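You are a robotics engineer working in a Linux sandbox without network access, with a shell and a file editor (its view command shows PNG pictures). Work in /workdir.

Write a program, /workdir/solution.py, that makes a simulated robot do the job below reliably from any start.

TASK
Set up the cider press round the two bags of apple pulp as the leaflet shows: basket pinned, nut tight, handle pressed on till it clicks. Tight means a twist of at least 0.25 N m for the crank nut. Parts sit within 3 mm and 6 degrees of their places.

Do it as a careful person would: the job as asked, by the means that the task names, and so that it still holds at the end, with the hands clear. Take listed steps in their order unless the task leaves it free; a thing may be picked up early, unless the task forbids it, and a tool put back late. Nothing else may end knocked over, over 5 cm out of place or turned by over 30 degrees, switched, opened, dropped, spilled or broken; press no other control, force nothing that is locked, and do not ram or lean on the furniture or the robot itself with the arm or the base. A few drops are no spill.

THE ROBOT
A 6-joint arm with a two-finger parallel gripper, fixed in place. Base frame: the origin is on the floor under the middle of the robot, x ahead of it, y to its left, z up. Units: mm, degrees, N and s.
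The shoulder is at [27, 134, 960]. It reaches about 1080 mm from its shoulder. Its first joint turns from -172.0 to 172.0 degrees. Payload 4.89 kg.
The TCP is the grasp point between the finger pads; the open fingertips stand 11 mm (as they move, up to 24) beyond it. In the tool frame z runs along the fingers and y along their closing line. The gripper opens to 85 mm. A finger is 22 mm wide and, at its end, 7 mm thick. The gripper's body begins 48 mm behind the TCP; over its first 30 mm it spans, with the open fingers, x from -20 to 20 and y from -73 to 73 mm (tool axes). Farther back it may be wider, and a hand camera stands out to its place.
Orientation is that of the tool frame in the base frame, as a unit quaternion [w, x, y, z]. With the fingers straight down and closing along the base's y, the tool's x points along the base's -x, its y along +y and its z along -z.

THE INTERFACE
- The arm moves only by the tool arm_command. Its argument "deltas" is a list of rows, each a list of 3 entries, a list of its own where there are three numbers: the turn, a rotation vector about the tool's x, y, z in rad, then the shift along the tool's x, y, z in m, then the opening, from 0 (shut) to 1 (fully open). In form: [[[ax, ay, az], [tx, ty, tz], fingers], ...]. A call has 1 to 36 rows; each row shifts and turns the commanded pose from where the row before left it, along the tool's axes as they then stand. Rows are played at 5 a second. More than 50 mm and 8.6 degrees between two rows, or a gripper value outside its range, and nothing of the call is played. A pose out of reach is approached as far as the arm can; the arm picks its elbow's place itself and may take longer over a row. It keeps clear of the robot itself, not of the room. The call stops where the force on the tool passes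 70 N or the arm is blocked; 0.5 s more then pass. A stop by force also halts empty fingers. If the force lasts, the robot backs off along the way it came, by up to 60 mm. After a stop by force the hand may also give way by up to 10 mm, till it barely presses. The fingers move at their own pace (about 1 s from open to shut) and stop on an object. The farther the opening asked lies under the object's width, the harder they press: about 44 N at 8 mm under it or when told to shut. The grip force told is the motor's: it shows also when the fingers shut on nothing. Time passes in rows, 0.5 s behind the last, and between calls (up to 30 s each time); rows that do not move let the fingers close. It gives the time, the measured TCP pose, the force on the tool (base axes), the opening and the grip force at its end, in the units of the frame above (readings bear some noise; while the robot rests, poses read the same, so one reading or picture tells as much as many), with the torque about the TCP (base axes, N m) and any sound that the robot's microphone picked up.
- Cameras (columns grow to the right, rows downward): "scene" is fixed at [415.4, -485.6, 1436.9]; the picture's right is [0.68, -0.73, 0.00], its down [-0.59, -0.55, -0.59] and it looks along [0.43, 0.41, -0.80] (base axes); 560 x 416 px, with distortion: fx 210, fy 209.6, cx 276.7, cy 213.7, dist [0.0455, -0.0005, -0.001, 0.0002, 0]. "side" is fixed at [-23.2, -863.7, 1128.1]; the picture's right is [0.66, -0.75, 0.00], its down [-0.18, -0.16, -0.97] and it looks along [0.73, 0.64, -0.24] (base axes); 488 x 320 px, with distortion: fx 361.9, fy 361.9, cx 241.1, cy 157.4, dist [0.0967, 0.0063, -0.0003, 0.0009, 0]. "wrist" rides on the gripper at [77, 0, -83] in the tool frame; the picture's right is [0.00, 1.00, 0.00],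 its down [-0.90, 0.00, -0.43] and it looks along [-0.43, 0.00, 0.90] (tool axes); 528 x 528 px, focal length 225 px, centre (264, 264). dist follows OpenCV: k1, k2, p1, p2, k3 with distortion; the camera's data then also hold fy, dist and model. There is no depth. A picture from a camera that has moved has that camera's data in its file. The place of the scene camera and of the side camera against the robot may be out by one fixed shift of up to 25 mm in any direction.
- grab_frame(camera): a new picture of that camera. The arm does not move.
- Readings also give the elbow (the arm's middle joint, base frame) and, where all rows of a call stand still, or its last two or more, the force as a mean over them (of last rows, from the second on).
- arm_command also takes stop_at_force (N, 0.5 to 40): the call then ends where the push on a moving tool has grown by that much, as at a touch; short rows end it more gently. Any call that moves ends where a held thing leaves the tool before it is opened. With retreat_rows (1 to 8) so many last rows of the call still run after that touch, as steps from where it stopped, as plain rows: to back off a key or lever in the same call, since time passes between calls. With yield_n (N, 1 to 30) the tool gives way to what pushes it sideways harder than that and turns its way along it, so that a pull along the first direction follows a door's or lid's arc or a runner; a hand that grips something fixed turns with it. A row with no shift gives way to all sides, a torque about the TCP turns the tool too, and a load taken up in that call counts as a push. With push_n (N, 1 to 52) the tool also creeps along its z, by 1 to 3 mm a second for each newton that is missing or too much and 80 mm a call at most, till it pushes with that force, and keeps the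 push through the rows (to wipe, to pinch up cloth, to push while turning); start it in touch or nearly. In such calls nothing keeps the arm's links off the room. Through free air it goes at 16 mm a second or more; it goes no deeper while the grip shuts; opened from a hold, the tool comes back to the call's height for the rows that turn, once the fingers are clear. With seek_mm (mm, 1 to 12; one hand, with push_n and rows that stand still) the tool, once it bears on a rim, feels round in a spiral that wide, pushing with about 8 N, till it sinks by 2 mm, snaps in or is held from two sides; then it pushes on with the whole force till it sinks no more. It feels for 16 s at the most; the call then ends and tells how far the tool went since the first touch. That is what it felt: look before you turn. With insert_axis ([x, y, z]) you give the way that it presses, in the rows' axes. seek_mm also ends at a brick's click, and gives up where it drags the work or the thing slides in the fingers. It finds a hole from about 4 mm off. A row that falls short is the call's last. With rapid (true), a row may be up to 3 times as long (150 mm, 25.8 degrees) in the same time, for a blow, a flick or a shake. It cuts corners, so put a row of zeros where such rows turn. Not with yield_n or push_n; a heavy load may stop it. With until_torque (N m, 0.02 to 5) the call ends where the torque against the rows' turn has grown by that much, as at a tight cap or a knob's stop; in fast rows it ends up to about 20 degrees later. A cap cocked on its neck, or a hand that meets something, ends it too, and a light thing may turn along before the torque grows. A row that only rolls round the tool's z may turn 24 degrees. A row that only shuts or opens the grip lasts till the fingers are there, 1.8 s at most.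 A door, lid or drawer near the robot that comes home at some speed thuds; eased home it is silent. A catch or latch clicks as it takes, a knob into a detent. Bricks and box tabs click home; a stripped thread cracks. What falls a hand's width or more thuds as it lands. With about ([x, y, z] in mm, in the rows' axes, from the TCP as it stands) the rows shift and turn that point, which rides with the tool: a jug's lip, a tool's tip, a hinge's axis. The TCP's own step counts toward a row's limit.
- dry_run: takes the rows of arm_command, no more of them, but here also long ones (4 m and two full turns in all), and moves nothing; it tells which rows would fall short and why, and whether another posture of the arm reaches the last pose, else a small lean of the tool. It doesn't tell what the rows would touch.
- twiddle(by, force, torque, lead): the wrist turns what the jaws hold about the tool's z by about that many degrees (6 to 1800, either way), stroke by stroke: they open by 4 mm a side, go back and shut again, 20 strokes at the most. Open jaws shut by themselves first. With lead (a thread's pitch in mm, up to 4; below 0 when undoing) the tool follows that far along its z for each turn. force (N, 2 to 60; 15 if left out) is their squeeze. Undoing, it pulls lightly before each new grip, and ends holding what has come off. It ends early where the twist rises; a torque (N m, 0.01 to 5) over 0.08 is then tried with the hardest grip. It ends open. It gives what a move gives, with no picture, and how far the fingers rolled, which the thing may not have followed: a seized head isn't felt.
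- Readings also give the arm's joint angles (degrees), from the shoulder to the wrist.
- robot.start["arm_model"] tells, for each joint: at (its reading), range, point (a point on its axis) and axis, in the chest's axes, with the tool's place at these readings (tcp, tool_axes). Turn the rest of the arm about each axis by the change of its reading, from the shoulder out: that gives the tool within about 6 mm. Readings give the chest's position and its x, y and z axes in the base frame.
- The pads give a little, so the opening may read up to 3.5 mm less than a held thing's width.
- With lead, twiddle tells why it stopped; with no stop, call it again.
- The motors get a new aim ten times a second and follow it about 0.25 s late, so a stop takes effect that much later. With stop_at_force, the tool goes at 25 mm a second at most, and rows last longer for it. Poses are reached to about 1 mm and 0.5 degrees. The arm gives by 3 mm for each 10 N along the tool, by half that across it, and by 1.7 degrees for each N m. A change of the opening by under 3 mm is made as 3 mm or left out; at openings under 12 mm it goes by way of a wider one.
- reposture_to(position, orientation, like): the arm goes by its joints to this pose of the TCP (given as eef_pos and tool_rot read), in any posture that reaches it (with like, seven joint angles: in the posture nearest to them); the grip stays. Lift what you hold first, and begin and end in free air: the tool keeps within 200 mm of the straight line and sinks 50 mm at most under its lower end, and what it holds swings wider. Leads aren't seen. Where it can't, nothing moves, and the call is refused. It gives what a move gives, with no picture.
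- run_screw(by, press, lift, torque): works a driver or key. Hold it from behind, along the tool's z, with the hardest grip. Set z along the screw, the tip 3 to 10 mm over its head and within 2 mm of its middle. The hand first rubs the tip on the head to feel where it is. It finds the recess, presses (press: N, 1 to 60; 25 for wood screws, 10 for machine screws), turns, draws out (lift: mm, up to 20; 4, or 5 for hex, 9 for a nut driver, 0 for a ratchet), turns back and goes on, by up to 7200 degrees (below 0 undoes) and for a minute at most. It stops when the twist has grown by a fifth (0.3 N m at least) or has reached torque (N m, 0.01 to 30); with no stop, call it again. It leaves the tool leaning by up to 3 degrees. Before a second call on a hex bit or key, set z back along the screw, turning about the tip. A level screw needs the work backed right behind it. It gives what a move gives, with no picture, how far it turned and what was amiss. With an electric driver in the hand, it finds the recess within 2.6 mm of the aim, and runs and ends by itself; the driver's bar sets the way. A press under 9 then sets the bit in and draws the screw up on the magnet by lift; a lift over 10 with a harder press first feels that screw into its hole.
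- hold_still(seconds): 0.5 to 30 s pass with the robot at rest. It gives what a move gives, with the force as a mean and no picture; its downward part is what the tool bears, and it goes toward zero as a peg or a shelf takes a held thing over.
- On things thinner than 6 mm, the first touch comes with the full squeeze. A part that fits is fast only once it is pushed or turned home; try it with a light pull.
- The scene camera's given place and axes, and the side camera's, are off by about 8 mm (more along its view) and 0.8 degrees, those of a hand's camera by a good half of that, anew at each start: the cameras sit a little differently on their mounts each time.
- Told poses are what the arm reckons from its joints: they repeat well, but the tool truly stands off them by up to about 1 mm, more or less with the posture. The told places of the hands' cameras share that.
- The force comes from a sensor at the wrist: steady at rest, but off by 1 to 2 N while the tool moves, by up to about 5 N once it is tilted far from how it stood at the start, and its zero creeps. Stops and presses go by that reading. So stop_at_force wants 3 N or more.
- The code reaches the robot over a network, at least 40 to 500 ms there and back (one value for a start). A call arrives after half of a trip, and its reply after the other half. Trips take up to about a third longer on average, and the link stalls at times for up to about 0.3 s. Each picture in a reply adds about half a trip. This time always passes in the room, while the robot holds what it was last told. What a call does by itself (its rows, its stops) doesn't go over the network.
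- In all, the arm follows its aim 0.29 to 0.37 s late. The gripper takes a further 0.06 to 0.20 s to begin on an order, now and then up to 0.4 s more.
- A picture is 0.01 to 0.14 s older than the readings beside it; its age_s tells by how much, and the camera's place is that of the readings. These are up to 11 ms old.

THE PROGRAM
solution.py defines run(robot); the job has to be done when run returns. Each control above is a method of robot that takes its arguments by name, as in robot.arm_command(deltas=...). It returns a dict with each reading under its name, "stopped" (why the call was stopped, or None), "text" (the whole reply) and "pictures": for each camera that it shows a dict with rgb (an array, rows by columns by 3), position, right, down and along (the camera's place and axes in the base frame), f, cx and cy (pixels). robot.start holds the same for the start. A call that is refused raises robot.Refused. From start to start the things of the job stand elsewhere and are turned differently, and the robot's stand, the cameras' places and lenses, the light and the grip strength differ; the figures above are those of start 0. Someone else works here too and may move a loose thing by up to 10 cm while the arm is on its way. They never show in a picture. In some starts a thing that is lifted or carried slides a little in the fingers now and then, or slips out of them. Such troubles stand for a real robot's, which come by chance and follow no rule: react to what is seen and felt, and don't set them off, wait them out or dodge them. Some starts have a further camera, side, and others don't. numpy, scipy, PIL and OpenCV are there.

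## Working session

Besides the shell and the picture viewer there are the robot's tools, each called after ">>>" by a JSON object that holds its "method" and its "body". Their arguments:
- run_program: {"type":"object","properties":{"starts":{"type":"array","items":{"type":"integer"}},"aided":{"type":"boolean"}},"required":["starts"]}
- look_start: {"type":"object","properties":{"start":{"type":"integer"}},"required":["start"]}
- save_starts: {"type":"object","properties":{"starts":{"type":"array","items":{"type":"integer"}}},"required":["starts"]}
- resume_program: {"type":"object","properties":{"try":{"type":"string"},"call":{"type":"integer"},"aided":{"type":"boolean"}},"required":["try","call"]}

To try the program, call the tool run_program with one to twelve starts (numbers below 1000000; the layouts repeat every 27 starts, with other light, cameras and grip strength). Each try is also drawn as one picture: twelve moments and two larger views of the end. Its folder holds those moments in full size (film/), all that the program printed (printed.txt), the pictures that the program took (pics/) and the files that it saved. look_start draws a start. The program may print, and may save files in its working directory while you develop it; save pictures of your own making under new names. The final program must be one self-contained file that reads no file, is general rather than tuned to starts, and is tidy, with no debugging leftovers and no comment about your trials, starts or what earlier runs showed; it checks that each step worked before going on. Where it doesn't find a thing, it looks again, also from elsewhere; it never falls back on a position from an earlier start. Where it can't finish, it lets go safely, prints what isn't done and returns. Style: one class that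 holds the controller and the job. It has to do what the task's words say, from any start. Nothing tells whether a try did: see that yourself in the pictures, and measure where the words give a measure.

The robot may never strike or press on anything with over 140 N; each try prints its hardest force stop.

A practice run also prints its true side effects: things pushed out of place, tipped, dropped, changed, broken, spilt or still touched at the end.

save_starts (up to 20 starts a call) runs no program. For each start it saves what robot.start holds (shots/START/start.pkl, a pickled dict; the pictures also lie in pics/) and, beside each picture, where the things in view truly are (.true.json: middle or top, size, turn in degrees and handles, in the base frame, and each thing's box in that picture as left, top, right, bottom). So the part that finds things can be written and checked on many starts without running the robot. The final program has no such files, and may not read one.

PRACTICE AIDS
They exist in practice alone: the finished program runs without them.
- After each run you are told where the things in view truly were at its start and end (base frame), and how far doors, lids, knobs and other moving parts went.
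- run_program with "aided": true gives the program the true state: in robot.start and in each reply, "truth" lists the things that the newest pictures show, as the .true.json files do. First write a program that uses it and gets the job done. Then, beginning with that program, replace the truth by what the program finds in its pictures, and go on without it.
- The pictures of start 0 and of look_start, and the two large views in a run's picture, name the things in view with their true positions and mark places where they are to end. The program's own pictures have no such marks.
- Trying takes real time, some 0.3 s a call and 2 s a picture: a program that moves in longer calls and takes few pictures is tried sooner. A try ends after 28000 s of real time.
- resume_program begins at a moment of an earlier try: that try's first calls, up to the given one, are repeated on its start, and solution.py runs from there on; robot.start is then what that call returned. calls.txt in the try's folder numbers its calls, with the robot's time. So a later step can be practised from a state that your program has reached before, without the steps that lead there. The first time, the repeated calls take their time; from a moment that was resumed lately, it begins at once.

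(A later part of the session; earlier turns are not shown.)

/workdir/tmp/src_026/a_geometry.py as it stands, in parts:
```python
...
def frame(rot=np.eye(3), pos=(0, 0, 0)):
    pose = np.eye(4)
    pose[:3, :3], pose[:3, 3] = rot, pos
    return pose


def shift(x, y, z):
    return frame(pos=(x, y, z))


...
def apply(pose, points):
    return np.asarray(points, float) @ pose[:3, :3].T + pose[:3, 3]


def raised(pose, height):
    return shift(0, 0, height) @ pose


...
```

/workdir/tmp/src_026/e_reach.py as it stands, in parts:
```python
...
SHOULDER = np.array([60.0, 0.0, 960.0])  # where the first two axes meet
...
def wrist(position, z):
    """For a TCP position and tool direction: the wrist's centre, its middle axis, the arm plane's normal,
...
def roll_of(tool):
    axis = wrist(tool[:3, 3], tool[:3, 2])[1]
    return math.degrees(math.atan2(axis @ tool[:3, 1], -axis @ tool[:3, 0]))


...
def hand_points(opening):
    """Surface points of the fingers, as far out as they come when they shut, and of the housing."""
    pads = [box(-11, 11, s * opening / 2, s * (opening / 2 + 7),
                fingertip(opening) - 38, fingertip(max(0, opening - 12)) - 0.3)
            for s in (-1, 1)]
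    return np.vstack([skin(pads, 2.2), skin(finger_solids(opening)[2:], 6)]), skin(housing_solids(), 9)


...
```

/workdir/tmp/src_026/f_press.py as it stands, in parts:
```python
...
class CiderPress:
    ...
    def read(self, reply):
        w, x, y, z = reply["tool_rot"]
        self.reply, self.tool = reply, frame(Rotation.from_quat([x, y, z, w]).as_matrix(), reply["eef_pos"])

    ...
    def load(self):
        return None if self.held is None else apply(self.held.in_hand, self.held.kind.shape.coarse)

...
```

```bash
cd /workdir && cat src/a_geometry.py src/b_kit.py
```

```text
"""Sets up a cider press round two bags of apple pulp, in the leaflet's order.

Every part has a mesh model. Parts are found by colour and outline in the wrist camera's pictures
and located by fitting the model's edges; the same fit calibrates the camera and tells how a part
sits in the fingers. Grasps and paths are chosen against the arm's reach and a height map of the
table. Units: mm, degrees, N. Poses are 4 x 4 matrices.
"""
import math
from contextlib import suppress
from functools import lru_cache
from itertools import product
from types import SimpleNamespace

import cv2
import numpy as np
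from scipy.ndimage import gaussian_filter, maximum_filter1d
from scipy.spatial import ConvexHull, cKDTree
from scipy.spatial.transform import Rotation


# ---------------------------------------------------------------- poses

def unit(v):
    v = np.asarray(v, float)
    return v / np.linalg.norm(v, axis=-1, keepdims=True)


def frame(rot=np.eye(3), pos=(0, 0, 0)):
    pose = np.eye(4)
    pose[:3, :3], pose[:3, 3] = rot, pos
    return pose


def shift(x, y, z):
    return frame(pos=(x, y, z))


def turn(axis, degrees):
    c, s = np.cos(np.radians(degrees)), np.sin(np.radians(degrees))
    i, j = {"x": (1, 2), "y": (2, 0), "z": (0, 1)}[axis]
    pose = np.eye(4)
    pose[i, i], pose[i, j], pose[j, i], pose[j, j] = c, -s, s, c
    return pose


def twist(v):
    """The pose of a shift v[:3] and a rotation vector v[3:] (rad)."""
    return frame(Rotation.from_rotvec(v[3:]).as_matrix(), v[:3])


def inv(pose):
    return frame(pose[:3, :3].T, -pose[:3, :3].T @ pose[:3, 3])


def rigid(pose):
    """The pose without the rounding errors that long products gather."""
    u, _, vt = np.linalg.svd(pose[:3, :3])
    return frame(u @ vt, pose[:3, 3])


def apply(pose, points):
    return np.asarray(points, float) @ pose[:3, :3].T + pose[:3, 3]


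def raised(pose, height):
    return shift(0, 0, height) @ pose


def angle_between(a, b):
    return np.degrees(np.arccos(np.clip((np.sum(a[:3, :3] * b[:3, :3]) - 1) / 2, -1, 1)))


def distance(a, b):
    return np.linalg.norm(a[:3, 3] - b[:3, 3])


def between(a, b, step, degrees=7):
    """Evenly spaced poses on the straight way from a to b, with b but without a."""
    n = max(1, math.ceil(distance(a, b) / step), math.ceil(angle_between(a, b) / degrees))
    spin = Rotation.from_matrix(a[:3, :3].T @ b[:3, :3]).as_rotvec()
    return [frame(a[:3, :3] @ Rotation.from_rotvec(spin * t).as_matrix(), a[:3, 3] + (b - a)[:3, 3] * t)
            for t in np.arange(1, n + 1) / n]


def levelled(pose, height):
    """The upright pose at this height, with the same place and heading."""
    return shift(*pose[:2, 3], height) @ turn("z", heading(pose[:, 0]))


def heading(v):
    return np.degrees(np.arctan2(v[1], v[0]))


def towards(degrees):
    return turn("z", degrees)[:3, 0]


def wrapped(degrees, period=360):
    return (degrees + period / 2) % period - period / 2


def pointing(yaw, lean=0):
    """Fingers down, leant about their closing line to point toward yaw; the camera is behind."""
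    return turn("z", yaw) @ turn("y", 180 - lean)


# ---------------------------------------------------------------- meshes

def loft(rings, closed):
    """Vertices and outward triangles of the solid through a row of cross-sections."""
    rings = np.asarray(rings, float)
    n, m = rings.shape[:2]
    faces = []
    for i, j in product(range(n if closed else n - 1), range(m)):
        a, b = i * m + j, i * m + (j + 1) % m
        c, d = (i + 1) % n * m + j, (i + 1) % n * m + (j + 1) % m
        faces += [(a, c, d), (a, d, b)]
    if not closed:
        last = (n - 1) * m
        for j in range(1, m - 1):
            faces += [(0, j, j + 1), (last, last + j + 1, last + j)]
    vertices, faces = rings.reshape(-1, 3), np.array(faces)
    volume = np.sum(vertices[faces[:, 0]] * np.cross(vertices[faces[:, 1]], vertices[faces[:, 2]]))
    return vertices, faces if volume > 0 else faces[:, ::-1]


def lathe(profile, n=32, arc=None, at=np.eye(4)):
    r, z = np.array(profile, float).T
    a = np.radians(np.linspace(*arc, n + 1) if arc else np.arange(n) * 360 / n)[:, None]
    return loft(apply(at, np.stack([r * np.cos(a), r * np.sin(a), z + 0 * a], -1)), not arc)


def tube(r0, r1, z0, z1, n=32, arc=None, at=np.eye(4)):
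    return lathe([(r0, z0), (r1, z0), (r1, z1), (r0, z1)], n, arc, at)


def prism(outline, z0, z1, at=np.eye(4)):
    return loft([apply(at, [(x, y, z) for x, y in outline]) for z in (z0, z1)], False)


def box(x0, x1, y0, y1, z0, z1):
    return prism([(x0, y0), (x1, y0), (x1, y1), (x0, y1)], z0, z1)


def half_disc(profile, gap, n=24):
    """A turned profile, cut off along y = gap."""
    r, z = np.array(profile, float).T
    first = np.arcsin(gap / r)
    a = first + (np.pi - 2 * first) * np.linspace(0, 1, n + 1)[:, None]
    return loft(np.stack([r * np.cos(a), r * np.sin(a), z + 0 * a], -1), False)


def skin(solids, spacing):
    """Points spread over the solids' surfaces."""
    points = []
    for vertices, faces in solids:
        for corners in vertices[faces]:
            longest = np.linalg.norm(np.roll(corners, 1, 0) - np.roll(corners, 2, 0), axis=1).argmax()
            a, b, c = np.roll(corners, -longest, 0)
            u, v = np.meshgrid(*[np.linspace(0, 1, int(np.linalg.norm(e - a) / spacing) + 2) for e in (b, c)])
            inside = u + v < 1.001
            points.append(a + u[inside, None] * (b - a) + v[inside, None] * (c - a))
    points = np.vstack(points)
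    cells = np.round(points / (0.6 * spacing)).astype(np.int64) @ (1, 1 << 20, 1 << 40)
    return points[np.unique(cells, return_index=True)[1]]


def make_shape(spacing=2.5, grain=1.0, **painted):
    """A part's model, from its solids by colour: triangles, sample points on the edges that can
    show, and surface points."""
    solids = sum(painted.values(), [])
    starts = np.cumsum([0] + [len(v) for v, _ in solids])
    vertices = np.vstack([v for v, _ in solids])
    faces = np.vstack([f + s for (_, f), s in zip(solids, starts)])
    normals = np.cross(vertices[faces[:, 1]] - vertices[faces[:, 0]], vertices[faces[:, 2]] - vertices[faces[:, 0]])
    real = np.linalg.norm(normals, axis=1) > 1e-6
    faces, normals = faces[real], unit(normals[real])
    sides = {}
    for k, face in enumerate(faces.tolist()):
        for a, b in zip(face, face[1:] + face[:1]):
            sides.setdefault((min(a, b), max(a, b)), []).append(k)
    rows = []
    for (a, b), pair in sides.items():
        if len(pair) == 2 and normals[pair[0]] @ normals[pair[1]] < 0.9995:
            n = max(1, round(np.linalg.norm(vertices[a] - vertices[b]) / spacing))
            rows += [(a, b, *pair, (i + 0.5) / n) for i in range(n)]
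    rows = np.array(rows)
    a, b, left, right = rows[:, :4].astype(int).T
    middle = (vertices.min(0) + vertices.max(0)) / 2
    return SimpleNamespace(
        vertices=vertices, faces=faces, normals=normals, middle=middle, round=False, palette=None,
        radius=np.linalg.norm(vertices - middle, axis=1).max(),
        points=vertices[a] + (vertices[b] - vertices[a]) * rows[:, 4:], tangents=unit(vertices[b] - vertices[a]),
        left=normals[left], right=normals[right], crease=np.sum(normals[left] * normals[right], 1) < 0.6,
        fine=skin(solids, grain), medium=skin(solids, 2 * grain), coarse=skin(solids, 6 * grain),
        paints={paint: skin(some, 2 * spacing) for paint, some in painted.items() if paint != "steel"})


# ---------------------------------------------------------------- the kit
# A part's frame has its origin under its bottom face, on its own or the spindle's axis.
# The pan's spout points along -y. Heights are measured from the table top.

PAN_FLOOR, SPINDLE_TOP = 36.0, 171.0
GRID_TOP, BAG_TOP, BOARD_TOP, BLOCK_TOP, PLATE_TOP = 44.0, 96.0, 110.0, 134.0, 154.0
EYE_X, EYE_TOP, BLOCK_X = 82.2, 54.5, 28.0
PIN_SHAFT, STAND_TOP = 23.0, 24.0
NUT_HUB, PEG_X, ARM_TOP, PEG_TOP = 38.6, 48.0, 18.0, 31.5
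LEAFLET_SLOPE, PITCH = 60.0, 2.0
TIGHT_TORQUE = 0.42  # N m; well over the 0.25 asked for


def kit_shapes():
    """The models of the pan, the leaflet and the parts."""
    def disc(hole, radius, thick, hub, height, n=40):
        return [lathe([(hole, 0), (radius, 0), (radius, thick), (hub, thick), (hub, height), (hole, height)], n)]

    def basket_half(eye, colour):
        staves = [tube(60.3, 68.1, 0, 70, 2, (81.5 + k * 19.65, 98.5 + k * 19.65)) for k in range(-4, 5)]
        hoops = [tube(68.1, 70.1, z, z + 14.5, 24, (3, 177)) for z in (9.4, 39.6)]
        eyes = [tube(3.6, 8.6, eye, eye + 6.2, 20, at=shift(x, 0, 0)) for x in (-EYE_X, EYE_X)]
        return make_shape(3.5, wood=staves, **{colour: hoops + eyes})

    pan = [tube(89.4, 93.4, 33, 48.2, 56, (-81, 261)), tube(0, 91.5, 33.5, PAN_FLOOR, 56)]
    spout = [box(-12, 12, -119.5, -88, 33, 35.9)]
    spindle = lathe([(0, PAN_FLOOR), (6.8, PAN_FLOOR), (6.8, SPINDLE_TOP - 2), (5.3, SPINDLE_TOP),
                     (0, SPINDLE_TOP)], 24)
    for s in (-1, 1):
        spout.append(box(s * 11.9, s * 14.9, -119.5, -92, 33, 45))
        pan.append(box(s * 60.7, s * 72, -1, 1, PAN_FLOOR, 44))
    lug = [(71.7, PAN_FLOOR), (77.4, PAN_FLOOR), (77.4, 44.5), (73.9, 44.5), (71.7, 41.5)]
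    pan += [prism(lug, -4.8, 4.8, turn("z", a) @ turn("x", 90)) for a in (55, 125, 235, 305)]

    angles = np.radians(np.arange(48) * 7.5)
    hub = loft([[(q * np.cos(a), q * np.sin(a), z) for q, z in ((7.3, 0), (r, 0), (r, 20), (7.3, 20))]
                for a, r in zip(angles, 18.15 + 1.3 * np.cos(6 * angles))], True)
    ball = [(10 * np.sin(a), 15 - 10 * np.cos(a)) for a in np.radians(np.arange(0, 181, 22.5))]
    nut = [hub, box(16, 55.7, -6.5, 6.5, 11.5, ARM_TOP), box(-25, -16, -5, 5, 11.5, ARM_TOP),
           lathe(ball, 16, at=shift(-32.9, 0, 0))]
    peg = tube(0, 3.9, ARM_TOP, PEG_TOP, 16, at=shift(PEG_X, 0, 0))

    bag = [(15.7, 0), (52.5, 0), (55, 1.4), (56, 5), (56.8, 26), (56, 46.5), (55, 49.9), (52.5, 51.3), (15.7, 51.3)]
    board = [half_disc([(9.4, 0), (58, 0), (58, 14), (9.4, 14)], 2), box(-6.5, 6.5, 22.2, 49.7, 14, 29.5)]
    shaft = [(0, 0), (1.2, 0), (2.5, 4), (2.5, PIN_SHAFT), (0, PIN_SHAFT)]
    head = [(0, PIN_SHAFT), (7.4, PIN_SHAFT), (7.4, 38), (6.4, 39), (0, 39)]
    handle = [(0, 12), (4.2, 12), (4.2, 0), (9, 0), (9.3, 12.8),
              (11.1, 22), (11.3, 30.6), (10.8, 35.3), (7.9, 37.8), (0, 37.8)]
    leaflet = prism([(-8, 0), (150, 0), (150, 270), (147, 270)], -220, 220, turn("x", 90))
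    return {
        "pan": make_shape(3.5, blue=pan, spout=spout, steel=[spindle]),
        "leaflet": make_shape(10, 3, white=[leaflet]),
        "red half": basket_half(48.3, "red"),
        "black half": basket_half(40.4, "black"),
        "grid": make_shape(white=disc(7.8, 58.6, 8, 13, 22)),
        "bag": make_shape(pulp=[lathe(bag, 24, (6, 174))]),
        "board": make_shape(wood=board),
        "plate": make_shape(blue=disc(8.1, 42, 7, 14.9, 20)),
        "nut": make_shape(2, red=nut, steel=[peg]),
        "block": make_shape(brown=[box(-11.8, 11.8, -41.7, 41.7, 0, 23.7)]),
        "stand": make_shape(2, brown=disc(3.4, 17.5, 4, 11.1, STAND_TOP, 24)),
        "handle": make_shape(1.5, brown=[lathe(handle, 20)]),
        "pin": make_shape(1.2, gold=[lathe(head, 20)], steel=[lathe(shaft, 12)]),
    }


def kit_grips():
    """The usual grips of each part, and makeshift ones for when it lies awry. A grip is the middle of the
    contact, the closing line, the width, how far below the contact the fingertips may go, and a cost."""
    def round_grips(height, width, depth, cost=0, x=0):
        return [((x, 0, height), towards(yaw), width, depth, cost) for yaw in range(0, 180, 15)]

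    def wall_grips(angles, radius, height, width, depth, cost):
        return [(radius * towards(a) + (0, 0, height), towards(a), width, depth, cost + ((a - 90) / 70) ** 2)
                for a in angles]

    def face_grips(thickness, depth, *spots):
        return [((x, y, thickness / 2), (0, 0, 1), thickness, depth, 2) for x, y in spots]

    staves = 90 + np.arange(-4, 5) * 19.65
    half = (wall_grips(staves, 64.2, 63, 7.8, 7.5, 0) + wall_grips(staves, 64.2, 66, 7.8, 4.5, 0.5),
            wall_grips(staves, 64.2, 5, 7.8, 4, 1) + face_grips(70, 8, (-63, 13), (63, 13), (0, 64)))
    return {
        "black half": half, "red half": half,
        "grid": (round_grips(16, 26, 6.5), face_grips(8, 8, (-46, 0))),
        "plate": (round_grips(14.5, 29.8, 6), face_grips(7, 8, (-32, 0))),
        "pin": (round_grips(31.5, 14.8, 6.5) + round_grips(34, 14.8, 6.5, 0.3),
                round_grips(33, 14.8, 3, 1.5) + face_grips(39, 6, (0, 0))),
        "handle": (round_grips(28, 22.4, 9.5), round_grips(29, 22.4, 4, 1.5) + face_grips(37.8, 8, (0, 0))),
        "nut": ([((0, 0, 11), towards(yaw), NUT_HUB, 9, 0) for yaw in (75, 105)]
                + round_grips(25.5, 7.8, 5.5, 1.5, PEG_X),
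                face_grips(20, 6, (0, 0))),
        "board": ([((0, 36, 23), towards(0), 13, 7, 0), ((0, 36, 23), towards(90), 27.5, 7, 0.8)],
                  [((x, 30, 7), towards(90), 56, 7, 1.5) for x in (-10, 10)]
                  + face_grips(14, 8, (-32, 22), (32, 22), (-22, 42), (22, 42))),
        "bag": ([(apply(turn("z", 6 * s), (u * s, v, 40)), towards(90 + 6 * s), 2 * v, 12, cost)
                 for s in (-1, 1) for u, v, cost in ((26, 27.4, 0), (30, 26.8, 0.6))],
                wall_grips((15, 90, 165), 33.8, 42, 45, 7, 1) + face_grips(51.3, 10, (-32, 20), (0, 36), (32, 20))
                + face_grips(51.3, 6, (-44, 14), (-32, 34), (0, 47), (32, 34), (44, 14))),
        "block": ([((0, y, z), towards(0), 23.6, depth, cost + abs(y) / 50)
                   for y in (0, -14, 14, -22, 22, -30, 30) for z, depth, cost in ((15, 8, 0), (20.5, 3.7, 0.8))],
                  face_grips(23.7, 5, (0, -25), (0, 0), (0, 25)))}


def make_kit():
    """What is known of each kind of thing: its shape, number, grips, symmetry and ways to lie."""
    kit, grips = {}, kit_grips()
    for name, shape in kit_shapes().items():
        shape.round = name in ("grid", "plate", "stand", "pin", "handle")
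        tilt = {"pin": 90, "handle": 85}.get(name, 0)
        yaws = [0] if shape.round and not tilt else range(0, 180 if name == "block" else 360, 15)
        rolls = range(0, 360, {"block": 90, "bag": 180}.get(name, 360))
        kit[name] = SimpleNamespace(
            name=name, shape=shape, grips=grips.get(name),
            count=2 if name in ("bag", "board", "block", "pin", "stand") else 1,
            twins=[shift(*shape.middle) @ turn("y", roll) @ shift(*-shape.middle) for roll in rolls],
            rests=[turn("z", yaw) @ lying(shape, turn("y", tilt)) for yaw in yaws])
    return kit


def righted(kind, pose):
    """Of the poses that look alike, the most upright; a round thing gets its y axis level."""
    if kind.shape.round:
        return pose @ turn("z", heading(-pose[2]))
    return max((pose @ twin for twin in kind.twins), key=lambda twin: twin[2, 2])


def resting(kind, pose, table):
    """The pose that a thing takes when it is set on the table from this one."""
    level_axis = 0 if kind.rests[0][2, 2] > 0.9 else 2
    return shift(*apply(pose, kind.shape.middle)[:2], table) @ turn("z", heading(pose[:, level_axis])) @ kind.rests[0]


def lying(shape, tilt):
    """The pose in which a shape, tilted so, rests on the level 0 with its middle over the origin."""
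    x, y, _ = apply(tilt, shape.middle)
    return shift(-x, -y, -apply(tilt, shape.vertices)[:, 2].min() if tilt[2, 2] < 0.99 else 0) @ tilt


# ---------------------------------------------------------------- the hand

CAMERA = frame(np.array([[0, -0.9029, -0.4298], [1, 0, 0], [0, -0.4298, 0.9029]]), (76.8, 0, -82.8))


def fingertip(opening):
    """How far the fingertips stand beyond the TCP; the links swing forward as they shut."""
    return np.sqrt(57.15 ** 2 - (opening / 2 - 5.4) ** 2) - 32.4


def finger_solids(opening):
    """The pads, links and palm in the tool's frame."""
    h, tip = opening / 2, fingertip(opening)
    knee_y, knee_z = np.interp(opening, [0, 40, 85], [65, 70, 71]), np.interp(opening, [0, 40, 85], [-73, -78, -95])
    outer = [(h + 1, tip - 38), (h + 12, tip - 34), (h + 31, tip - 44), (h + 33, tip - 56), (knee_y, knee_z + 8),
             (knee_y, knee_z - 6), (30, -92), (30, -48), (h + 3, tip - 50)]
    inner = [(h + 1, tip - 42), (h + 13, tip - 46), (20, -80), (7, -74)]
    side = frame(np.array([[0, 0, 1], [1, 0, 0], [0, 1, 0]]))
    solids = [prism([(-30, -48), (30, -48), (44, -75), (38, -98), (-38, -98), (-44, -75)], -18, 18, side)]
    for s in (-1, 1):
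        solids += [prism([(s * y, z) for y, z in outer], -15, 15, side),
                   prism([(s * y, z) for y, z in inner], -19.5, 19.5, side)]
    return [box(-11, 11, s * h, s * (h + 7), tip - 38, tip) for s in (-1, 1)] + solids


def housing_solids():
    return [tube(0, 39, -150, -98, 16), box(-58, -36, -25, 25, -124, -80),
            box(64, 104, -18, 18, -122, -80), box(38, 70, -8, 8, -134, -108)]
```

```bash
cd /workdir && sed -n 255,305p src/g_handle.py; cat dev/wrap.py; cat dev/mk.sh; cat dev/t_mc.py; cat solution.py; ls runs/026_start122; head -30 runs/026_start122/calls.txt
```

```text
        self.follow(self.pan, [pic])
        target, stiffness = self.place_of(step) @ landing, freedom((1.5, 1.5, 0.3), (0.5, 0.5, 2))
        guess = levelled(thing.pose, target[2, 3])
        pose, quality, count = fit([pic], thing.kind.shape, guess, stiffness, self.scene(thing), (5, 3, 3, 2, 2))
        pose = levelled(pose, target[2, 3]) if quality > 0.3 and count > 50 else guess
        thing.in_hand = inv(self.tool) @ pose
        NOTE("centre %.2f" % quality, count, (inv(target) @ guess)[:2, 3], (inv(target) @ pose)[:2, 3], "%.1f %.1f" % (heading((inv(target) @ guess)[:, 0]), heading((inv(target) @ pose)[:, 0])))
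        for _ in range(3):
            now = levelled(self.tool @ thing.in_hand, target[2, 3])
            if not 0.9 < gap(thing.kind.shape, now, target) < 8:
                break
            if not self.play([raised(target @ inv(now) @ self.aim, 0.4)] * 2, stop_at_force=5):
                break
        NOTE("centred", _, (inv(target) @ self.tool @ thing.in_hand)[:3, 3], "%.1f" % heading((inv(target) @ self.tool @ thing.in_hand)[:, 0]))

    def let_go(self):
        """Opens the fingers a little and takes the hand away; backward first if one finger is under the thing."""
        thing, self.held = self.held, None
        thing.pose = self.tool @ thing.in_hand
        self.set_jaws(max(14, thing.width + 6))
        self.glide(self.aim @ shift(0, 0, -30) if abs(self.aim[2, 1]) > 0.3 else raised(self.aim, 20), 5)
        self.glide(self.above(self.aim, 25))
        self.set_jaws(85)

    def leave_at(self, stop):
        """Lets go of the held thing at a stopover, and notes how it then lies."""
        thing = self.held
        self.let_go()
        if stop.base is not None:
            thing.pose = shift(*stop.base.pose[:2, 3], self.place_of(stop)[2, 3]) @ turn("z", heading(thing.pose[:, 0]))
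        elif stop.label == "tipped":
            self.relocate([thing])
        else:
            thing.pose = resting(thing.kind, thing.pose, self.table)

    def set_aside(self, *stops):
        """Puts the held thing on the table: at one of these stops if it can, else on a free spot."""
        thing = self.held
        for stops_for in (lambda _: stops, self.table_stops, self.tipping_stops):
            costed = [(self.best_landing(thing, thing.in_hand, thing.width, stop)[0], stop)
                      for stop in stops_for(thing)]
            for cost, stop in sorted(costed, key=lambda c: c[0])[:2]:
                if np.isfinite(cost) and self.bring(stop):
                    self.leave_at(stop)
                    return
        raise self.Unfinished(f"there is no place to put the {thing.kind.name} down")

    def draw_in(self, thing):
        """Draws a thing that can't be taken nearer or into the open; tells whether there is a way to."""
        tool, pull = self.plan_draw(thing)
        NOTE("draw in", thing.kind.name, pull)


import pickle, time, traceback, sys
np.set_printoptions(precision=1, suppress=True, linewidth=170)
class Recorder:
    def __init__(s, robot):
        s.r, s.start, s.Refused, s.log, s.truth, s.out = robot, robot.start, robot.Refused, [('start', {}, robot.start)], None, open('log.txt', 'w')
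        s.t = 0
    def __getattr__(s, name):
        def call(**k):
            o = getattr(s.r, name)(**k)
            s.log.append((name, k, o))
            if o.get('truth') is not None: s.truth = o['truth']
            if 'time' in o: s.t = o['time']
            if name != 'grab_frame':
                opt = {a: b for a, b in k.items() if a != 'deltas'}
                s.note('   ', name[:3], len(k.get('deltas', [])), opt or '', *o.get('eef_pos'), 'F', *o.get('contact_force'), 'T', o.get('wrist_torque')[2], 'o', o.get('opening'), o.get('finger_force'), 'q7', o['joint angles'][-1] if 'joint angles' in o else '', (o.get('stopped') or '')[11:45], *[l for l in o.get('text', '').split('chest axes')[-1].split('\n')[1:] if not l.startswith('stopped in')])
            else: s.note('    pic', sum(n == 'grab_frame' for n, _, _ in s.log) - 1)
            return o
        return call
    def note(s, *a):
        print('%3d %5.1f' % (len(s.log) - 1, s.t), *a, file=s.out, flush=True)
class Traced(CiderPress):
    shots = []
    def look(self):
        pic = super().look()
        self.shots.append(dict(call=len(self.robot.log) - 1, mount=self.mount, table=self.table, opening=self.reply['opening'], things=None))
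        if len(self.shots) > 1: self.shots[-2]['things'] = self.state()
        return pic
    drop_in, dice = None, None
    def take(self, thing, grasp):
        self.drop_in = None
        ok = super().take(thing, grasp)
        self.dice = self.dice or np.random.default_rng(int(self.robot.start['pictures']['wrist']['rgb'].sum()))
        if ok and self.dice.random() < DROPS: self.drop_in = int(self.dice.integers(6, 45))
        return ok
    def screw(self, nut):
        self.drop_in = None
        return super().screw(nut)
    def play(self, poses, **k):
        if self.shots and self.shots[-1]['things'] is None: self.shots[-1]['after'] = self.shots[-1].get('after') or self.state()
        if self.held is not None and self.drop_in is not None:
            if len(poses) > self.drop_in:
                n, self.drop_in, jaws = self.drop_in, None, self.jaws
                if n and not super().play(poses[:n], **k): return False
                NOTE('INJECTED DROP')
                self.set_jaws(self.held.width + 10); self.play([self.aim] * 2); self.set_jaws(jaws)
                return super().play(poses[n:], **k)
            self.drop_in -= len(poses)
        return super().play(poses, **k)
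    snaps = []
    KEEP = ('mount', 'table', 'middle', 'area', 'aim', 'jaws', 'clicks')
    def advance(self, step):
        NOTE('snap', len(self.snaps))
        self.snaps.append(pickle.dumps(dict(call=len(self.robot.log) - 1, things=[{a: (b.name if a == 'kind' else b and [s is b for s in self.steps].index(True) if a == 'step' else b) for a, b in vars(t).items()} for t in self.things],
            **{a: getattr(self, a) for a in self.KEEP})))
        return super().advance(step)
    def palettes(self):
        return dict(background=self.background, **{n: k.shape.palette for n, k in self.kit.items()})
    def survey(self):
        if not RESUME:
            super().survey(); self.first = self.state()
            print('table %.1f' % self.table, [t.kind.name for t in self.things if t.pose is None])
            return
        import base64, zlib
        snap, pal = pickle.loads(zlib.decompress(base64.b64decode(RESUME)))
        self.restore(pickle.loads(snap), pal)
    def restore(self, d, pal):
        for a in self.KEEP: setattr(self, a, d[a])
        for x in d['things']:
            t = self.add(x['kind']); vars(t).update({a: b for a, b in x.items() if a not in ('kind', 'step')})
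            if x['step'] is not None: t.step = self.steps[x['step']]; t.step.thing = t
        self.pan, self.background = self.things[0], pal['background']
        for n, k in self.kit.items(): k.shape.palette = pal[n]
    def state(self):
        return [(t.kind.name, None if t.pose is None else t.pose.copy()) for t in self.things]
def NOTE(*a): REC.note(*a)
def run(robot):
    global REC
    REC = Recorder(robot); c = Traced(REC); t0 = time.time()
    try: main(c)
    except Exception: traceback.print_exc(file=sys.stdout)
    pickle.dump(dict(log=REC.log, shots=c.shots, things=c.state(), mount=c.mount, table=c.table, area=c.area, snaps=c.snaps, palettes=c.palettes(), survey=getattr(c, "first", None)), open('rec.pkl', 'wb'))
    print('real %.0f cpu %.0f calls %d pics %d' % (time.time() - t0, time.process_time(), len(REC.log), len(c.shots)))
#!/bin/bash
cd /workdir; cat src/[a-y]_*.py dev/wrap.py dev/m_$1.py > solution.py
echo "DROPS = ${DROPS:-0}" >> solution.py
python3 - "$2" "$3" >> solution.py <<'P'
import sys,pickle,base64,zlib,numpy as np
if sys.argv[1]:
    r=pickle.load(open(f'runs/{sys.argv[1]}/rec.pkl','rb')); s=r['snaps'][int(sys.argv[2])]
    pal={k:None if v is None else np.where(v<1e-6,0,v).astype(np.float32) for k,v in r['palettes'].items()}
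    print('RESUME =',base64.b64encode(zlib.compress(pickle.dumps((s,pal))))); print('call',pickle.loads(s)['call'],file=sys.stderr)
else: print('RESUME = None')
P
python3 -m py_compile solution.py && wc -l solution.py
# how often parts in hard places can't be fetched; usage: t_mc.py OUT first step [cases.pkl]
import sys; args=sys.argv[1:]; sys.argv=['x']
exec(open('/workdir/dev/t_plan.py').read())
def build(s,j,mid,yaw):
    c=world(str(s)); t=c.things[j]
    t.pose=shift(*mid,735)@turn('z',yaw)@t.kind.rests[0]
    if overlaps(t.kind.shape,t.pose,c.scene(t)) or intrusion(c.heights(t),CLEAR,apply(t.pose,t.kind.shape.coarse)+(0,0,1))>0: return None
    if apply(inv(c.things[-1].pose)@t.pose,t.kind.shape.vertices)[:,0].max()>-12 and abs((inv(c.things[-1].pose)@t.pose)[1,3])<260: return None
    c.area=cv2.convexHull(np.vstack([apply(p,S.vertices)[:,:2] for S,p in c.scene()]).astype(np.float32))
    c.early=''
    def shift_one(things,step):
        x=things[0]; cost,g,goal=c.plan(x,None)
        if g is not None: x.pose=resting(x.kind,c.place_of(goal),735); c.early+=' early'; return True
        tool,pull=c.plan_draw(x)
        if tool is not None: x.pose=shift(*pull)@x.pose; c.early+=' earlydraw'
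    c.shift_one=shift_one; keep=c.things; fs=c.from_spindle; c.from_spindle=lambda x:fs(x) if x is t else 999; c.fetch_early(); c.from_spindle=fs
    last=[x for x in c.steps if x.kind==t.kind.name][-1]
    for step in c.steps:
        if step is last: break
        advance(c,step,[x for x in c.things if x.kind.name==step.kind and x.step is None and x is not t][0])
    return c,t,last
def attempt(c,t,step):
    line=c.early
    for k in range(4):
        l,_=trace(c,step,[t]); line+=l
        if 'FAIL' not in l: return True,line
        tool,pull=c.plan_draw(t)
        if tool is None: return False,line
        t.pose=shift(*pull)@t.pose; line+=' draw%.0f'%np.linalg.norm(pull)
    return False,line
def all_cases():
    rng=np.random.default_rng(0); out=[]
    for s in range(27):
        c=world(str(s))
        for j,t in enumerate(c.things):
            if t.kind.grips:
                m=apply(t.pose,t.kind.shape.middle); r=np.linalg.norm(m[:2]-SHOULDER[:2]); p=apply(inv(c.pan.pose),m)
                behind=p[1]>100 and abs(p[0])<200
                for _ in range(8 if behind else 3 if r>880 else 0): out.append((s,j,m[:2]+rng.normal(size=2)*30,rng.uniform(0,360)))
    return out
if args:
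    cases=pickle.load(open(args[3],'rb')) if len(args)>3 else all_cases(); res=[]
    for case in cases[int(args[1])::int(args[2])]:
        w=build(*case)
        if w is None: continue
        c,t,step=w; p=apply(inv(c.pan.pose),np.r_[case[2],735]); r=np.linalg.norm(case[2]-SHOULDER[:2]); t0=time.time()
        ok,line=attempt(c,t,step); res.append((case,ok,line))
        print('ok  ' if ok else 'BAD ','L%d'%case[0],t.kind.name,'r %.0f rel(%.0f,%.0f) yaw %.0f'%(r,p[0],p[1],wrapped(case[3]-heading(case[2]-SHOULDER[:2]))),line,'%.0fs'%(time.time()-t0),flush=True)
    pickle.dump(res,open(args[0],'wb'))
import numpy as np
from scipy.spatial.transform import Rotation
def show(tag, r):
    print(tag, r["eef_pos"], "F", r["contact_force"], "T", r["wrist_torque"], "o", r["opening"], "q", r["joint angles"], r["stopped"] or "", *r["text"].split("chest axes")[-1].split("\n")[1:])
def run(robot):
    w, x, y, z = robot.start["tool_rot"]; R = Rotation.from_quat([x, y, z, w]).as_matrix()
    up = (R.T @ np.array([0, 0, 0.025])).tolist()
    show("up", robot.arm_command(deltas=[[[0, 0, 0], up, 20.7 / 85]] * 7))
    for o in (30, 40, 50, 58, 66, 72, 78, 85):
        r = robot.arm_command(deltas=[[[0, 0, 0], [0, 0, 0], o / 85]])
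        show(o, r)
        if o in (30, 66, 85) or r["stopped"]:
            robot.grab_frame(camera="scene"); robot.grab_frame(camera="side")
        if r["stopped"]: break
calls.txt
film
film.png
pics
printed.txt
solution.py
1 4.2 s arm_command
2 4.7 s grab_frame
3 9.5 s arm_command
4 9.9 s grab_frame
5 12.5 s arm_command
6 13.0 s grab_frame
7 15.8 s arm_command
8 16.2 s grab_frame
9 19.0 s arm_command
10 19.4 s grab_frame
11 22.4 s arm_command
12 22.9 s grab_frame
13 26.1 s arm_command
14 26.5 s grab_frame
15 29.2 s arm_command
16 29.6 s grab_frame
17 32.0 s arm_command
18 32.4 s grab_frame
19 35.1 s arm_command
20 35.5 s grab_frame
21 38.7 s arm_command
22 39.1 s grab_frame
23 73.9 s arm_command
24 74.4 s grab_frame
25 78.0 s arm_command
26 78.4 s grab_frame
27 81.7 s arm_command
28 82.0 s grab_frame
29 85.4 s arm_command
30 85.8 s grab_frame
```

```bash
cd /workdir && cat start0/pics/000_wrist.json | head -50; python3 -c "
import pickle,glob
f=sorted(glob.glob('shots/*/start.pkl'))[0]
d=pickle.load(open(f,'rb'))
print(d.keys())
import pprint
pprint.pprint(d['arm_model'])
"
```

```text
{"position": [320.4, 221.2, 1186.0], "right": [-0.0008, 1.0, -0.0012], "down": [0.9018, 0.0014, 0.432], "along": [0.432, -0.0008, -0.9018], "f": 225.4, "cx": 264.0, "cy": 264.0, "age_s": 0.085}dict_keys(['stopped', 'text', 'time', 'eef_pos', 'tool_rot', 'contact_force', 'wrist_torque', 'opening', 'finger_force', 'joint angles', 'elbow', 'chest position', 'chest axes', 'pictures', 'arm_model'])
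{'at': [13.85, -15.12, 0.0, 108.8, 93.77, 90.02, 13.81],
 'axis': [[0.0, 0.0, 1.0],
          [-0.2394, 0.9709, 0.0],
          [0.0, 0.0, 0.0],
          [-0.2394, 0.9709, 0.0],
          [0.2394, -0.9709, 0.0],
          [-0.9709, -0.2394, -0.0015],
          [0.0016, 0.0, -1.0]],
 'point': [[60.0, 0.0, 0.0],
           [27.0, 134.0, 0.0],
           [27.0, 134.0, 0.0],
           [-49.3, -19.7, 410.3],
           [330.5, 73.9, 385.1],
           [300.1, 197.2, 385.1],
           [397.3, 221.2, 285.3]],
 'range': [[-170.0, 170.0],
           [-95.0, 112.0],
           [0.0, 0.0],
           [2.0, 164.0],
           [-66.0, 273.0],
           [-170.0, 170.0],
           [-175.0, 175.0]],
 'slides': [False, False, False, False, False, False, False],
 'tcp': [397.6, 221.2, 143.2],
 'tool_axes': [[-1.0, -0.0007, -0.0016],
               [-0.0007, 1.0, 0.0],
               [0.0016, 0.0, -1.0]]}
```

```bash
cd /workdir
cat > dev/t_self.py <<'E'
import glob,pickle,sys
exec(open('/workdir/src/a_geometry.py').read()); exec(open('/workdir/src/b_kit.py').read()); exec(open('/workdir/src/e_reach.py').read())
np.set_printoptions(precision=1, suppress=True, linewidth=170)
def seg(p,a,b):
    t=np.clip((p-a)@(b-a)/((b-a)@(b-a)),0,1); return np.linalg.norm(p-a-t[:,None]*(b-a),axis=1)
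def elbow_of(fore,normal):
    s=SHOULDER+normal*((fore-SHOULDER)@normal); d=fore-s; L=np.linalg.norm(d); a=(425**2-392**2+L*L)/(2*L); h=np.sqrt(max(0,425**2-a*a))
    u=np.cross(d/L,normal); u=u if u[2]>0 else -u
    return s+a*d/L+h*u
def gaps(tool,o):
    c,ax,n,_=wrist(tool[:3,3],tool[:3,2]); fore=c-100*ax-127*n
    out=[]
    for pts in hand_points(round(o)):
        p=apply(tool,pts); out+=[seg(p,c-100*ax,fore-30*n).min(),seg(p,fore,elbow_of(fore,n)).min()]
    return np.array(out)
def tool_of(o):
    w,x,y,z=o['tool_rot']; return frame(Rotation.from_quat([x,y,z,w]).as_matrix(),o['eef_pos'])
if __name__=='__main__':
    rows=[]
    for f in sorted(glob.glob('/workdir/runs/0[12]*/rec.pkl')):
        try: r=pickle.load(open(f,'rb'))
        except Exception as e: print(f,e); continue
        for i,(n,k,o) in enumerate(r['log']):
            if 'joint angles' in o: rows.append((f.split('/')[-2],i,o['joint angles'],tool_of(o),o['opening'],o['contact_force'],o['stopped'],o['elbow']))
        del r
    pickle.dump(rows,open('/workdir/tmp/poses.pkl','wb')); print(len(rows))
E
time python3 dev/t_self.py; cat runs/029_start122/printed.txt
```

```text
20645
up [783.3, -134.6, 1067.5] F [-2.1, 0.2, 3.0] T [0.35, -0.09, 0.24] o 20.7 q [-3.9, 36.5, 0.0, 75.7, 121.3, 154.6, 79.8] 
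30 [783.4, -134.6, 1067.3] F [-1.9, 0.0, 2.5] T [0.32, -0.07, 0.22] o 29.6 q [-3.9, 36.5, 0.0, 75.7, 121.4, 154.7, 79.8] 
40 [783.4, -134.6, 1067.3] F [-2.0, -0.1, 2.5] T [0.32, -0.08, 0.24] o 39.8 q [-3.9, 36.5, 0.0, 75.7, 121.4, 154.7, 79.8] 
50 [783.4, -134.6, 1067.3] F [-1.8, -0.1, 2.7] T [0.34, -0.07, 0.22] o 49.5 q [-3.9, 36.5, 0.0, 75.7, 121.4, 154.7, 79.8] 
58 [784.6, -136.8, 1064.2] F [8.6, -6.4, -24.3] T [-1.2, -1.54, -0.03] o 56.9 q [-4.0, 36.9, 0.0, 76.3, 123.9, 155.2, 79.5] 
66 [827.7, -198.7, 926.9] F [49.9, -84.3, -23.9] T [-2.8, -2.22, 0.69] o 22.6 q [-6.8, 62.8, 0.0, 66.3, 159.0, 172.1, 74.5] stopped in row 1: the force on the tool passed its limit at 224 N (the readings are from after the stop); the commanded pose is now the measured one stops so far: 1, the hardest at 224 N stopped in row 1: the force on the tool passed its limit at 224 N (the readings are from after the stop); the commanded pose is now the measured one
real	0m18.635s
user	0m4.549s
sys	0m3.384s
```

```bash
cd /workdir && cat > tmp/t1.py <<'E'
__name__='x'; exec(open('/workdir/dev/t_self.py').read())
rows=pickle.load(open('/workdir/tmp/poses.pkl','rb'))
# check elbow
for r in rows[::4000]:
    c,ax,n,_=wrist(r[3][:3,3],r[3][:3,2]); print(elbow_of(c-100*ax-127*n,n),r[7], r[2], roll_of(r[3]), np.degrees(np.arccos(r[3][:3,2]@n)))
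q6=np.array([r[2][5] for r in rows]); print(np.quantile(q6,[0,.001,.01,.5,.99,.999,1]))
hi=[r for r in rows if r[2][5]>120]
G=np.array([np.r_[gaps(r[3],r[4]),gaps(r[3],85)] for r in hi])
seen=set()
for k in np.argsort(G[:,4:].min(1)):
    r=hi[k]
    if (r[0],r[1]//15) in seen: continue
    seen.add((r[0],r[1]//15)); print(r[0],r[1],r[2][4:],'o',r[4],G[k],r[5],(r[6] or '')[:60])
    if len(seen)>30: break
# the failing pose
def fk(q):
    st=pickle.load(open(sorted(glob.glob('/workdir/shots/*/start.pkl'))[0],'rb'))['arm_model']
    T=frame(np.array(st['tool_axes']).T,st['tcp'])
    for j in range(6,-1,-1):
        if j==2: continue
        p=np.array(st['point'][j]); T=shift(*p)@frame(Rotation.from_rotvec(np.radians(q[j]-st['at'][j])*np.array(st['axis'][j])).as_matrix())@shift(*-p)@T
    return raised(T,960)
T=fk([-3.9, 36.5, 0.0, 75.7, 121.4, 154.7, 79.8]); print(T)
for o in (20,40,50,55,58,66,85): print(o,gaps(T,o))
for q7 in (0,30,60,90,120,150,170,-30,-60,-90,-120,-150):
    print(q7,[ '%d:%s'%(q,gaps(fk([-3.9, 36.5, 0.0, 75.7, 121.4, q, q7]),85)[[0,2]].round().astype(int)) for q in (120,130,135,140,145,150,155)])
E
python3 tmp/t1.py
```

```text
[  55.9   10.2 1384.9] [56.0, 10.1, 1385.0] [-28.2, -1.1, 0.0, 93.9, 92.9, 90.0, -28.2] -28.17756371374728 89.94588918361498
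[ 317.1  169.4 1253. ] [317.1, 169.1, 1253.0] [32.1, 46.4, 0.0, 87.5, 86.9, 46.8, 32.5] 32.478316270644825 46.71976339899754
[ 350.7  177.2 1214.5] [351.1, 178.2, 1214.0] [30.2, 53.3, 0.0, 43.8, 63.1, 43.7, 46.6] 46.73218373968746 43.6673074197869
[ 281.9 -109.5 1305.6] [282.1, -110.1, 1305.9] [-27.9, 35.5, 0.0, 83.4, 118.6, 89.6, 60.8] 60.81858070181091 89.65025506747143
[ 314.2  -57.7 1295.8] [314.3, -58.0, 1295.9] [-14.3, 37.8, 0.0, 72.1, 110.0, 89.9, 145.0] 145.04597877036068 89.84808617625549
[  80.4 -331.3 1225.5] [80.1, -331.0, 1225.2] [-87.7, 51.4, 0.0, 67.2, 110.4, 96.0, -36.1] -36.07226890183975 96.1071175527661
[ 25.5  29.8  44.9  89.9 135.4 150.5 152.5]
018_start58 156 [63.5, 148.9, -45.8] o 14.8 [104.6 104.8  17.   18.7 104.6 104.8  17.   18.7] [-0.7, -1.6, -0.9] 
021_start85 204 [67.7, 148.0, -48.1] o 14.7 [105.  105.4  18.8  21.  105.  105.4  18.8  21. ] [-2.4, -1.8, -0.7] 
021_start85 211 [66.0, 147.9, -48.4] o 85.1 [104.8 105.2  19.3  21.6 104.8 105.2  19.3  21.6] [-1.6, -3.0, -1.1] 
025_start119 167 [76.7, 147.1, -46.5] o 20.7 [107.2 107.5  19.6  21.2 107.2 107.5  19.6  21.2] [2.6, 1.4, -0.9] 
025_start119 164 [80.7, 147.0, -46.4] o 14.7 [107.3 107.7  19.7  21.3 107.3 107.7  19.7  21.3] [2.2, 1.0, 2.7] 
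024_start112 186 [72.4, 144.4, -52.3] o 14.8 [108.4 109.4  25.   27.8 108.4 109.4  25.   27.8] [0.9, -1.7, -0.3] 
021_start76 187 [101.2, 152.5, -60.5] o 14.9 [90.4 90.4 34.4 40.9 90.  90.4 34.4 40.9] [0.2, 1.7, 1.2] 
025_start120 162 [77.9, 135.7, -58.4] o 14.8 [119.  122.1  40.6  43.  119.  122.1  40.6  43. ] [-0.5, 3.2, 0.3] 
025_start120 169 [76.7, 135.8, -59.1] o 84.8 [118.4 121.4  40.6  43.2 118.4 121.4  40.6  43.2] [-0.3, 3.0, 0.0] 
019_start65 171 [95.2, 136.6, -61.1] o 14.7 [116.3 118.8  40.8  44.1 116.3 118.8  40.8  44.1] [-1.0, -0.5, -2.5] 
020_start93 179 [77.9, 135.7, -58.9] o 84.8 [118.8 121.9  40.9  43.4 118.8 121.9  40.9  43.4] [0.9, 0.8, -2.9] 
016_start47 175 [75.9, 134.2, -39.0] o 14.9 [128.4 129.5  43.3  44.3 128.4 129.5  43.3  44.3] [-0.8, -2.7, -2.2] 
019_start72 238 [74.5, 133.3, -51.9] o 20.4 [125.9 129.7  44.5  45.1 125.9 129.7  44.5  45.1] [0.4, -2.0, -2.4] 
016_start45 157 [74.8, 133.3, -51.1] o 14.8 [126.2 129.8  44.6  45.  126.2 129.8  44.6  45. ] [-1.8, 0.6, 0.1] 
025_start114 186 [100.3, 137.5, -67.9] o 14.8 [111.7 113.4  46.7  51.6 108.5 113.   46.7  51.6] [-0.4, -0.3, -0.4] 
018_start43 205 [128.4, 138.0, -68.4] o 14.9 [110.8 112.2  46.8  51.9 107.3 111.5  46.8  51.9] [-3.2, 0.0, -2.1] 
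018_start42 150 [96.0, 131.7, -38.3] o 28.5 [131.9 133.3  47.6  48.7 131.9 133.3  47.6  48.7] [1.4, 0.5, -1.1] 
016_start47 202 [81.9, 131.7, -44.5] o 85.3 [130.8 133.6  48.4  48.9 130.8 133.6  48.4  48.9] [-1.1, -3.2, -2.0] 
018_start42 147 [92.2, 131.1, -37.3] o 85.1 [132.6 133.9  48.5  49.5 132.6 133.9  48.5  49.5] [1.0, -0.2, -1.5] 
016_start47 190 [85.1, 131.0, -44.5] o 14.9 [132.  135.1  50.1  50.6 132.  135.1  50.1  50.6] [-0.1, -2.1, -1.5] stopped in row 3: the force on the tool changed by as much a
010_start41 196 [79.2, 130.1, -29.4] o 14.8 [132.2 132.3  52.1  52.2 132.2 132.3  52.1  52.2] [-2.0, 0.8, 0.7] 
010_start41 192 [77.7, 130.1, -29.3] o 28.4 [132.2 132.3  52.2  52.2 132.2 132.3  52.2  52.2] [-2.3, 0.9, 1.1] 
018_start50 216 [83.9, 150.9, 131.8] o 14.7 [100.1 100.2  54.7  55.7 100.1 100.2  54.7  55.7] [-2.7, -3.4, 3.1] 
018_start50 225 [81.2, 150.5, 130.8] o 85.0 [100.2 100.4  55.   56.  100.2 100.4  55.   56. ] [-5.6, -2.1, 3.6] 
018_start50 209 [83.0, 150.6, 132.4] o 14.7 [101.  101.1  55.2  56.4 101.  101.1  55.2  56.4] [-5.5, -2.0, 5.1] stopped in row 4: the force on the tool changed by as much a
020_start91 156 [102.4, 127.9, -51.4] o 29.1 [133.3 139.3  55.7  55.8 133.3 139.3  55.7  55.8] [1.3, -2.1, -0.8] 
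018_start57 157 [60.6, 128.2, -26.9] o 28.3 [133.7 133.8  57.4  55.9 133.7 133.8  57.4  55.9] [0.1, -0.9, 1.5] 
024_start111 166 [62.9, 128.3, -27.1] o 28.5 [133.4 133.5  57.   55.9 133.4 133.5  57.   55.9] [-0.4, 2.3, 1.1] 
016_start50 226 [83.6, 149.4, 130.8] o 14.7 [101.8 102.1  56.3  57.4 101.8 102.1  56.3  57.4] [-5.1, -1.5, 3.7] 
024_start111 163 [60.0, 127.7, -26.5] o 85.0 [133.9 134.   58.5  56.6 133.9 134.   58.5  56.6] [-0.2, 2.5, 0.7] 
016_start50 240 [90.7, 145.8, 124.7] o 14.7 [104.4 105.1  60.4  61.3 104.4 105.1  60.4  61.3] [-4.6, -1.6, 3.3] 
[[  -0.     1.     0.   783.5]
 [   0.4    0.    -0.9 -134.4]
 [  -0.9   -0.    -0.4 1067.4]
 [   0.     0.     0.     1. ]]
20 [57.3 64.5 69.7 75. ]
40 [54.6 61.2 69.7 75. ]
50 [53.2 58.4 69.7 75. ]
55 [52.5 57.1 69.7 75. ]
58 [52.1 56.3 69.7 75. ]
66 [51.  54.3 69.7 75. ]
85 [48.3 49.9 69.7 75. ]
0 ['120:[121  94]', '130:[105  80]', '135:[98 72]', '140:[92 63]', '145:[88 54]', '150:[85 45]', '155:[85 35]']
30 ['120:[108  97]', '130:[90 88]', '135:[80 84]', '140:[71 80]', '145:[63 76]', '150:[57 73]', '155:[53 69]']
60 ['120:[108  96]', '130:[90 88]', '135:[80 84]', '140:[71 80]', '145:[62 76]', '150:[54 72]', '155:[47 70]']
90 ['120:[118  96]', '130:[103  88]', '135:[94 84]', '140:[84 80]', '145:[74 76]', '150:[64 72]', '155:[54 69]']
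120 ['120:[137  97]', '130:[126  83]', '135:[119  75]', '140:[111  68]', '145:[103  62]', '150:[95 56]', '155:[86 52]']
150 ['120:[146  96]', '130:[133  85]', '135:[126  78]', '140:[119  72]', '145:[112  66]', '150:[106  60]', '155:[100  55]']
170 ['120:[130  96]', '130:[115  83]', '135:[109  75]', '140:[104  68]', '145:[100  61]', '150:[96 55]', '155:[92 51]']
-30 ['120:[146  73]', '130:[133  52]', '135:[126  42]', '140:[119  32]', '145:[112  23]', '150:[106  17]', '155:[100  10]']
-60 ['120:[137  71]', '130:[126  51]', '135:[119  43]', '140:[112  36]', '145:[103  33]', '150:[95 33]', '155:[86 36]']
-90 ['120:[118  96]', '130:[103  86]', '135:[94 83]', '140:[84 80]', '145:[74 76]', '150:[64 72]', '155:[54 69]']
-120 ['120:[108  96]', '130:[90 88]', '135:[80 84]', '140:[71 80]', '145:[62 76]', '150:[54 72]', '155:[47 70]']
-150 ['120:[108  97]', '130:[90 88]', '135:[80 84]', '140:[71 80]', '145:[63 76]', '150:[57 73]', '155:[53 68]']
```

```bash
cd /workdir && cat dev/t_plan.py; ls tmp/*.pkl tmp/*.txt 2>/dev/null | head -40; cat dev/ed.py
```

```text
exec(open('/workdir/dev/lib.py').read())
import json
def world(s):
    if not s.isdigit():
        r=pickle.load(open(f'/workdir/runs/{s}/rec.pkl','rb')); c=CiderPress(SimpleNamespace(start=r['log'][0][2])); c.table=r['table']; c.area=r['area']
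        st=r.get('survey') or next((x['things'] for x in r['shots'][16:] if x['things'] and all(p is not None for _,p in x['things'])),r['things'])
        if os.path.exists(f'/workdir/tmp/world_{s}.pkl'):
            w=pickle.load(open(f'/workdir/tmp/world_{s}.pkl','rb')); st=w['things']; c.table,c.area,c.mount,c.middle,c.background=w['table'],w['area'],w['mount'],w['middle'],w['pal']['background']
            for n,k in c.kit.items(): k.shape.palette=w['pal'][n]
        for k,P in st:
            x=c.add(k,P)
            if k=='pan': c.pan=x
        return c
    st=pickle.load(open(f'shots/{s}/start.pkl','rb')); th={}
    for f in glob.glob(f'shots/{s}/pics/*.true.json'):
        j=json.load(open(f)); j=j if isinstance(j,list) else j.get('things',j)
        for t in j: th[(t['name'],tuple(t['centre']))]=t
    c=CiderPress(SimpleNamespace(start=st)); c.table=735.
    for t in th.values():
        k=NAMES[t['name']]; P=truth_pose(t)
        if k in('pin','handle'): P=shift(*t['centre'][:2],735)@turn('z',t['yaw'])@KIT[k].rests[0]
        else: P[2,3]=735
        x=c.add(k,P)
        if k=='pan': c.pan=x
    b=45*round(heading(c.pan.pose[:2,3])/45)
    c.add('leaflet',shift(*c.pan.pose[:3,3])@turn('z',b)@shift(200,0,0))
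    c.area=cv2.convexHull(np.vstack([apply(p,S.vertices)[:,:2] for S,p in c.scene()]).astype(np.float32))
    return c
def lean(T): return round(np.degrees(np.arccos(min(1,-T[2,2])))*(1 if T[2,0]<0 else -1))
def advance(c,step,t):
    t.step=step; step.thing=t; t.pose=c.place_of(step)
    if step.kind=='nut': t.pose=c.pan.pose@shift(0,0,154)
def NOTE(*a): pass
def trace(c,step,things):
    line=''
    for k in range(3):
        pl=[(c.plan(t,step),t) for t in things]
        (cost,g,goal),t=min(pl,key=lambda p:p[0][0])
        if g is None: line+=f' {step.kind}:FAIL'; break
        cc,L=c.best_landing(t,g.in_hand,g.width,goal)
        if goal is step:
            line+=f' {step.kind[:5]}:{cost:.1f}({lean(t.pose@g.tool)},{lean(c.place_of(step)@L@g.tool)}'+(f',+{np.linalg.norm(L[:3,3]):.0f}' if L[:3,3].any() else '')+(',t%.0f'%np.degrees(np.arccos(L[2,2])) if L[2,2]<.999 else '')+')'; break
        line+=f" {'St' if goal.base else 'Tip' if goal.label else 'S'}({lean(t.pose@g.tool)}{' w%.0f'%g.width if g.cost>=1 else ''}{' skew%.0f'%angle_between(inv(g.tool),g.in_hand) if angle_between(inv(g.tool),g.in_hand)>1 else ''})"
        P=c.place_of(goal)@L
        t.pose=shift(*goal.base.pose[:2,3],c.place_of(goal)[2,3]) if goal.base else resting(t.kind,P,c.table)
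    return line,t
if __name__=='__main__':
  for s in sys.argv[1:]:
    c=world(s); line=f'{s}:'; t0=time.time()
    for step in c.steps:
        things=[t for t in c.things if t.kind.name==step.kind and t.step is None and t.pose is not None]
        if not things: line+=' missing '+step.kind; break
        l,t=trace(c,step,things); line+=l
        advance(c,step,t)
    print(line,'%.0fs'%(time.time()-t0),flush=True)
tmp/a.txt
tmp/b.txt
tmp/bad.pkl
tmp/bad2.pkl
tmp/cal.pkl
tmp/fit.pkl
tmp/found27.pkl
tmp/found31.pkl
tmp/ih1.pkl
tmp/ih2.pkl
tmp/m9.pkl
tmp/mc0.pkl
tmp/mc0.txt
tmp/mc1.pkl
tmp/mc1.txt
tmp/o.pkl
tmp/o1.txt
tmp/o2.txt
tmp/poses.pkl
tmp/rg1.pkl
tmp/rg2.pkl
tmp/w_019_start52.pkl
tmp/w_019_start62.pkl
tmp/w_019_start63.pkl
tmp/w_019_start65.pkl
tmp/w_019_start71.pkl
tmp/w_019_start72.pkl
tmp/w_020_start78.pkl
tmp/w_020_start80.pkl
tmp/w_020_start87.pkl
tmp/w_020_start89.pkl
tmp/w_020_start91.pkl
tmp/w_020_start93.pkl
tmp/w_020_start94.pkl
tmp/w_021_start68.pkl
tmp/w_021_start76.pkl
tmp/w_021_start81.pkl
tmp/w_021_start82.pkl
tmp/w_021_start83.pkl
tmp/w_021_start84.pkl
def sub(f,a,b):
    f=f if '/' in f else __import__('glob').glob(f'/workdir/src/{f}_*.py')[0]
    s=open(f).read(); assert s.count(a)==1,(f,a,s.count(a)); open(f,'w').write(s.replace(a,b))
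```

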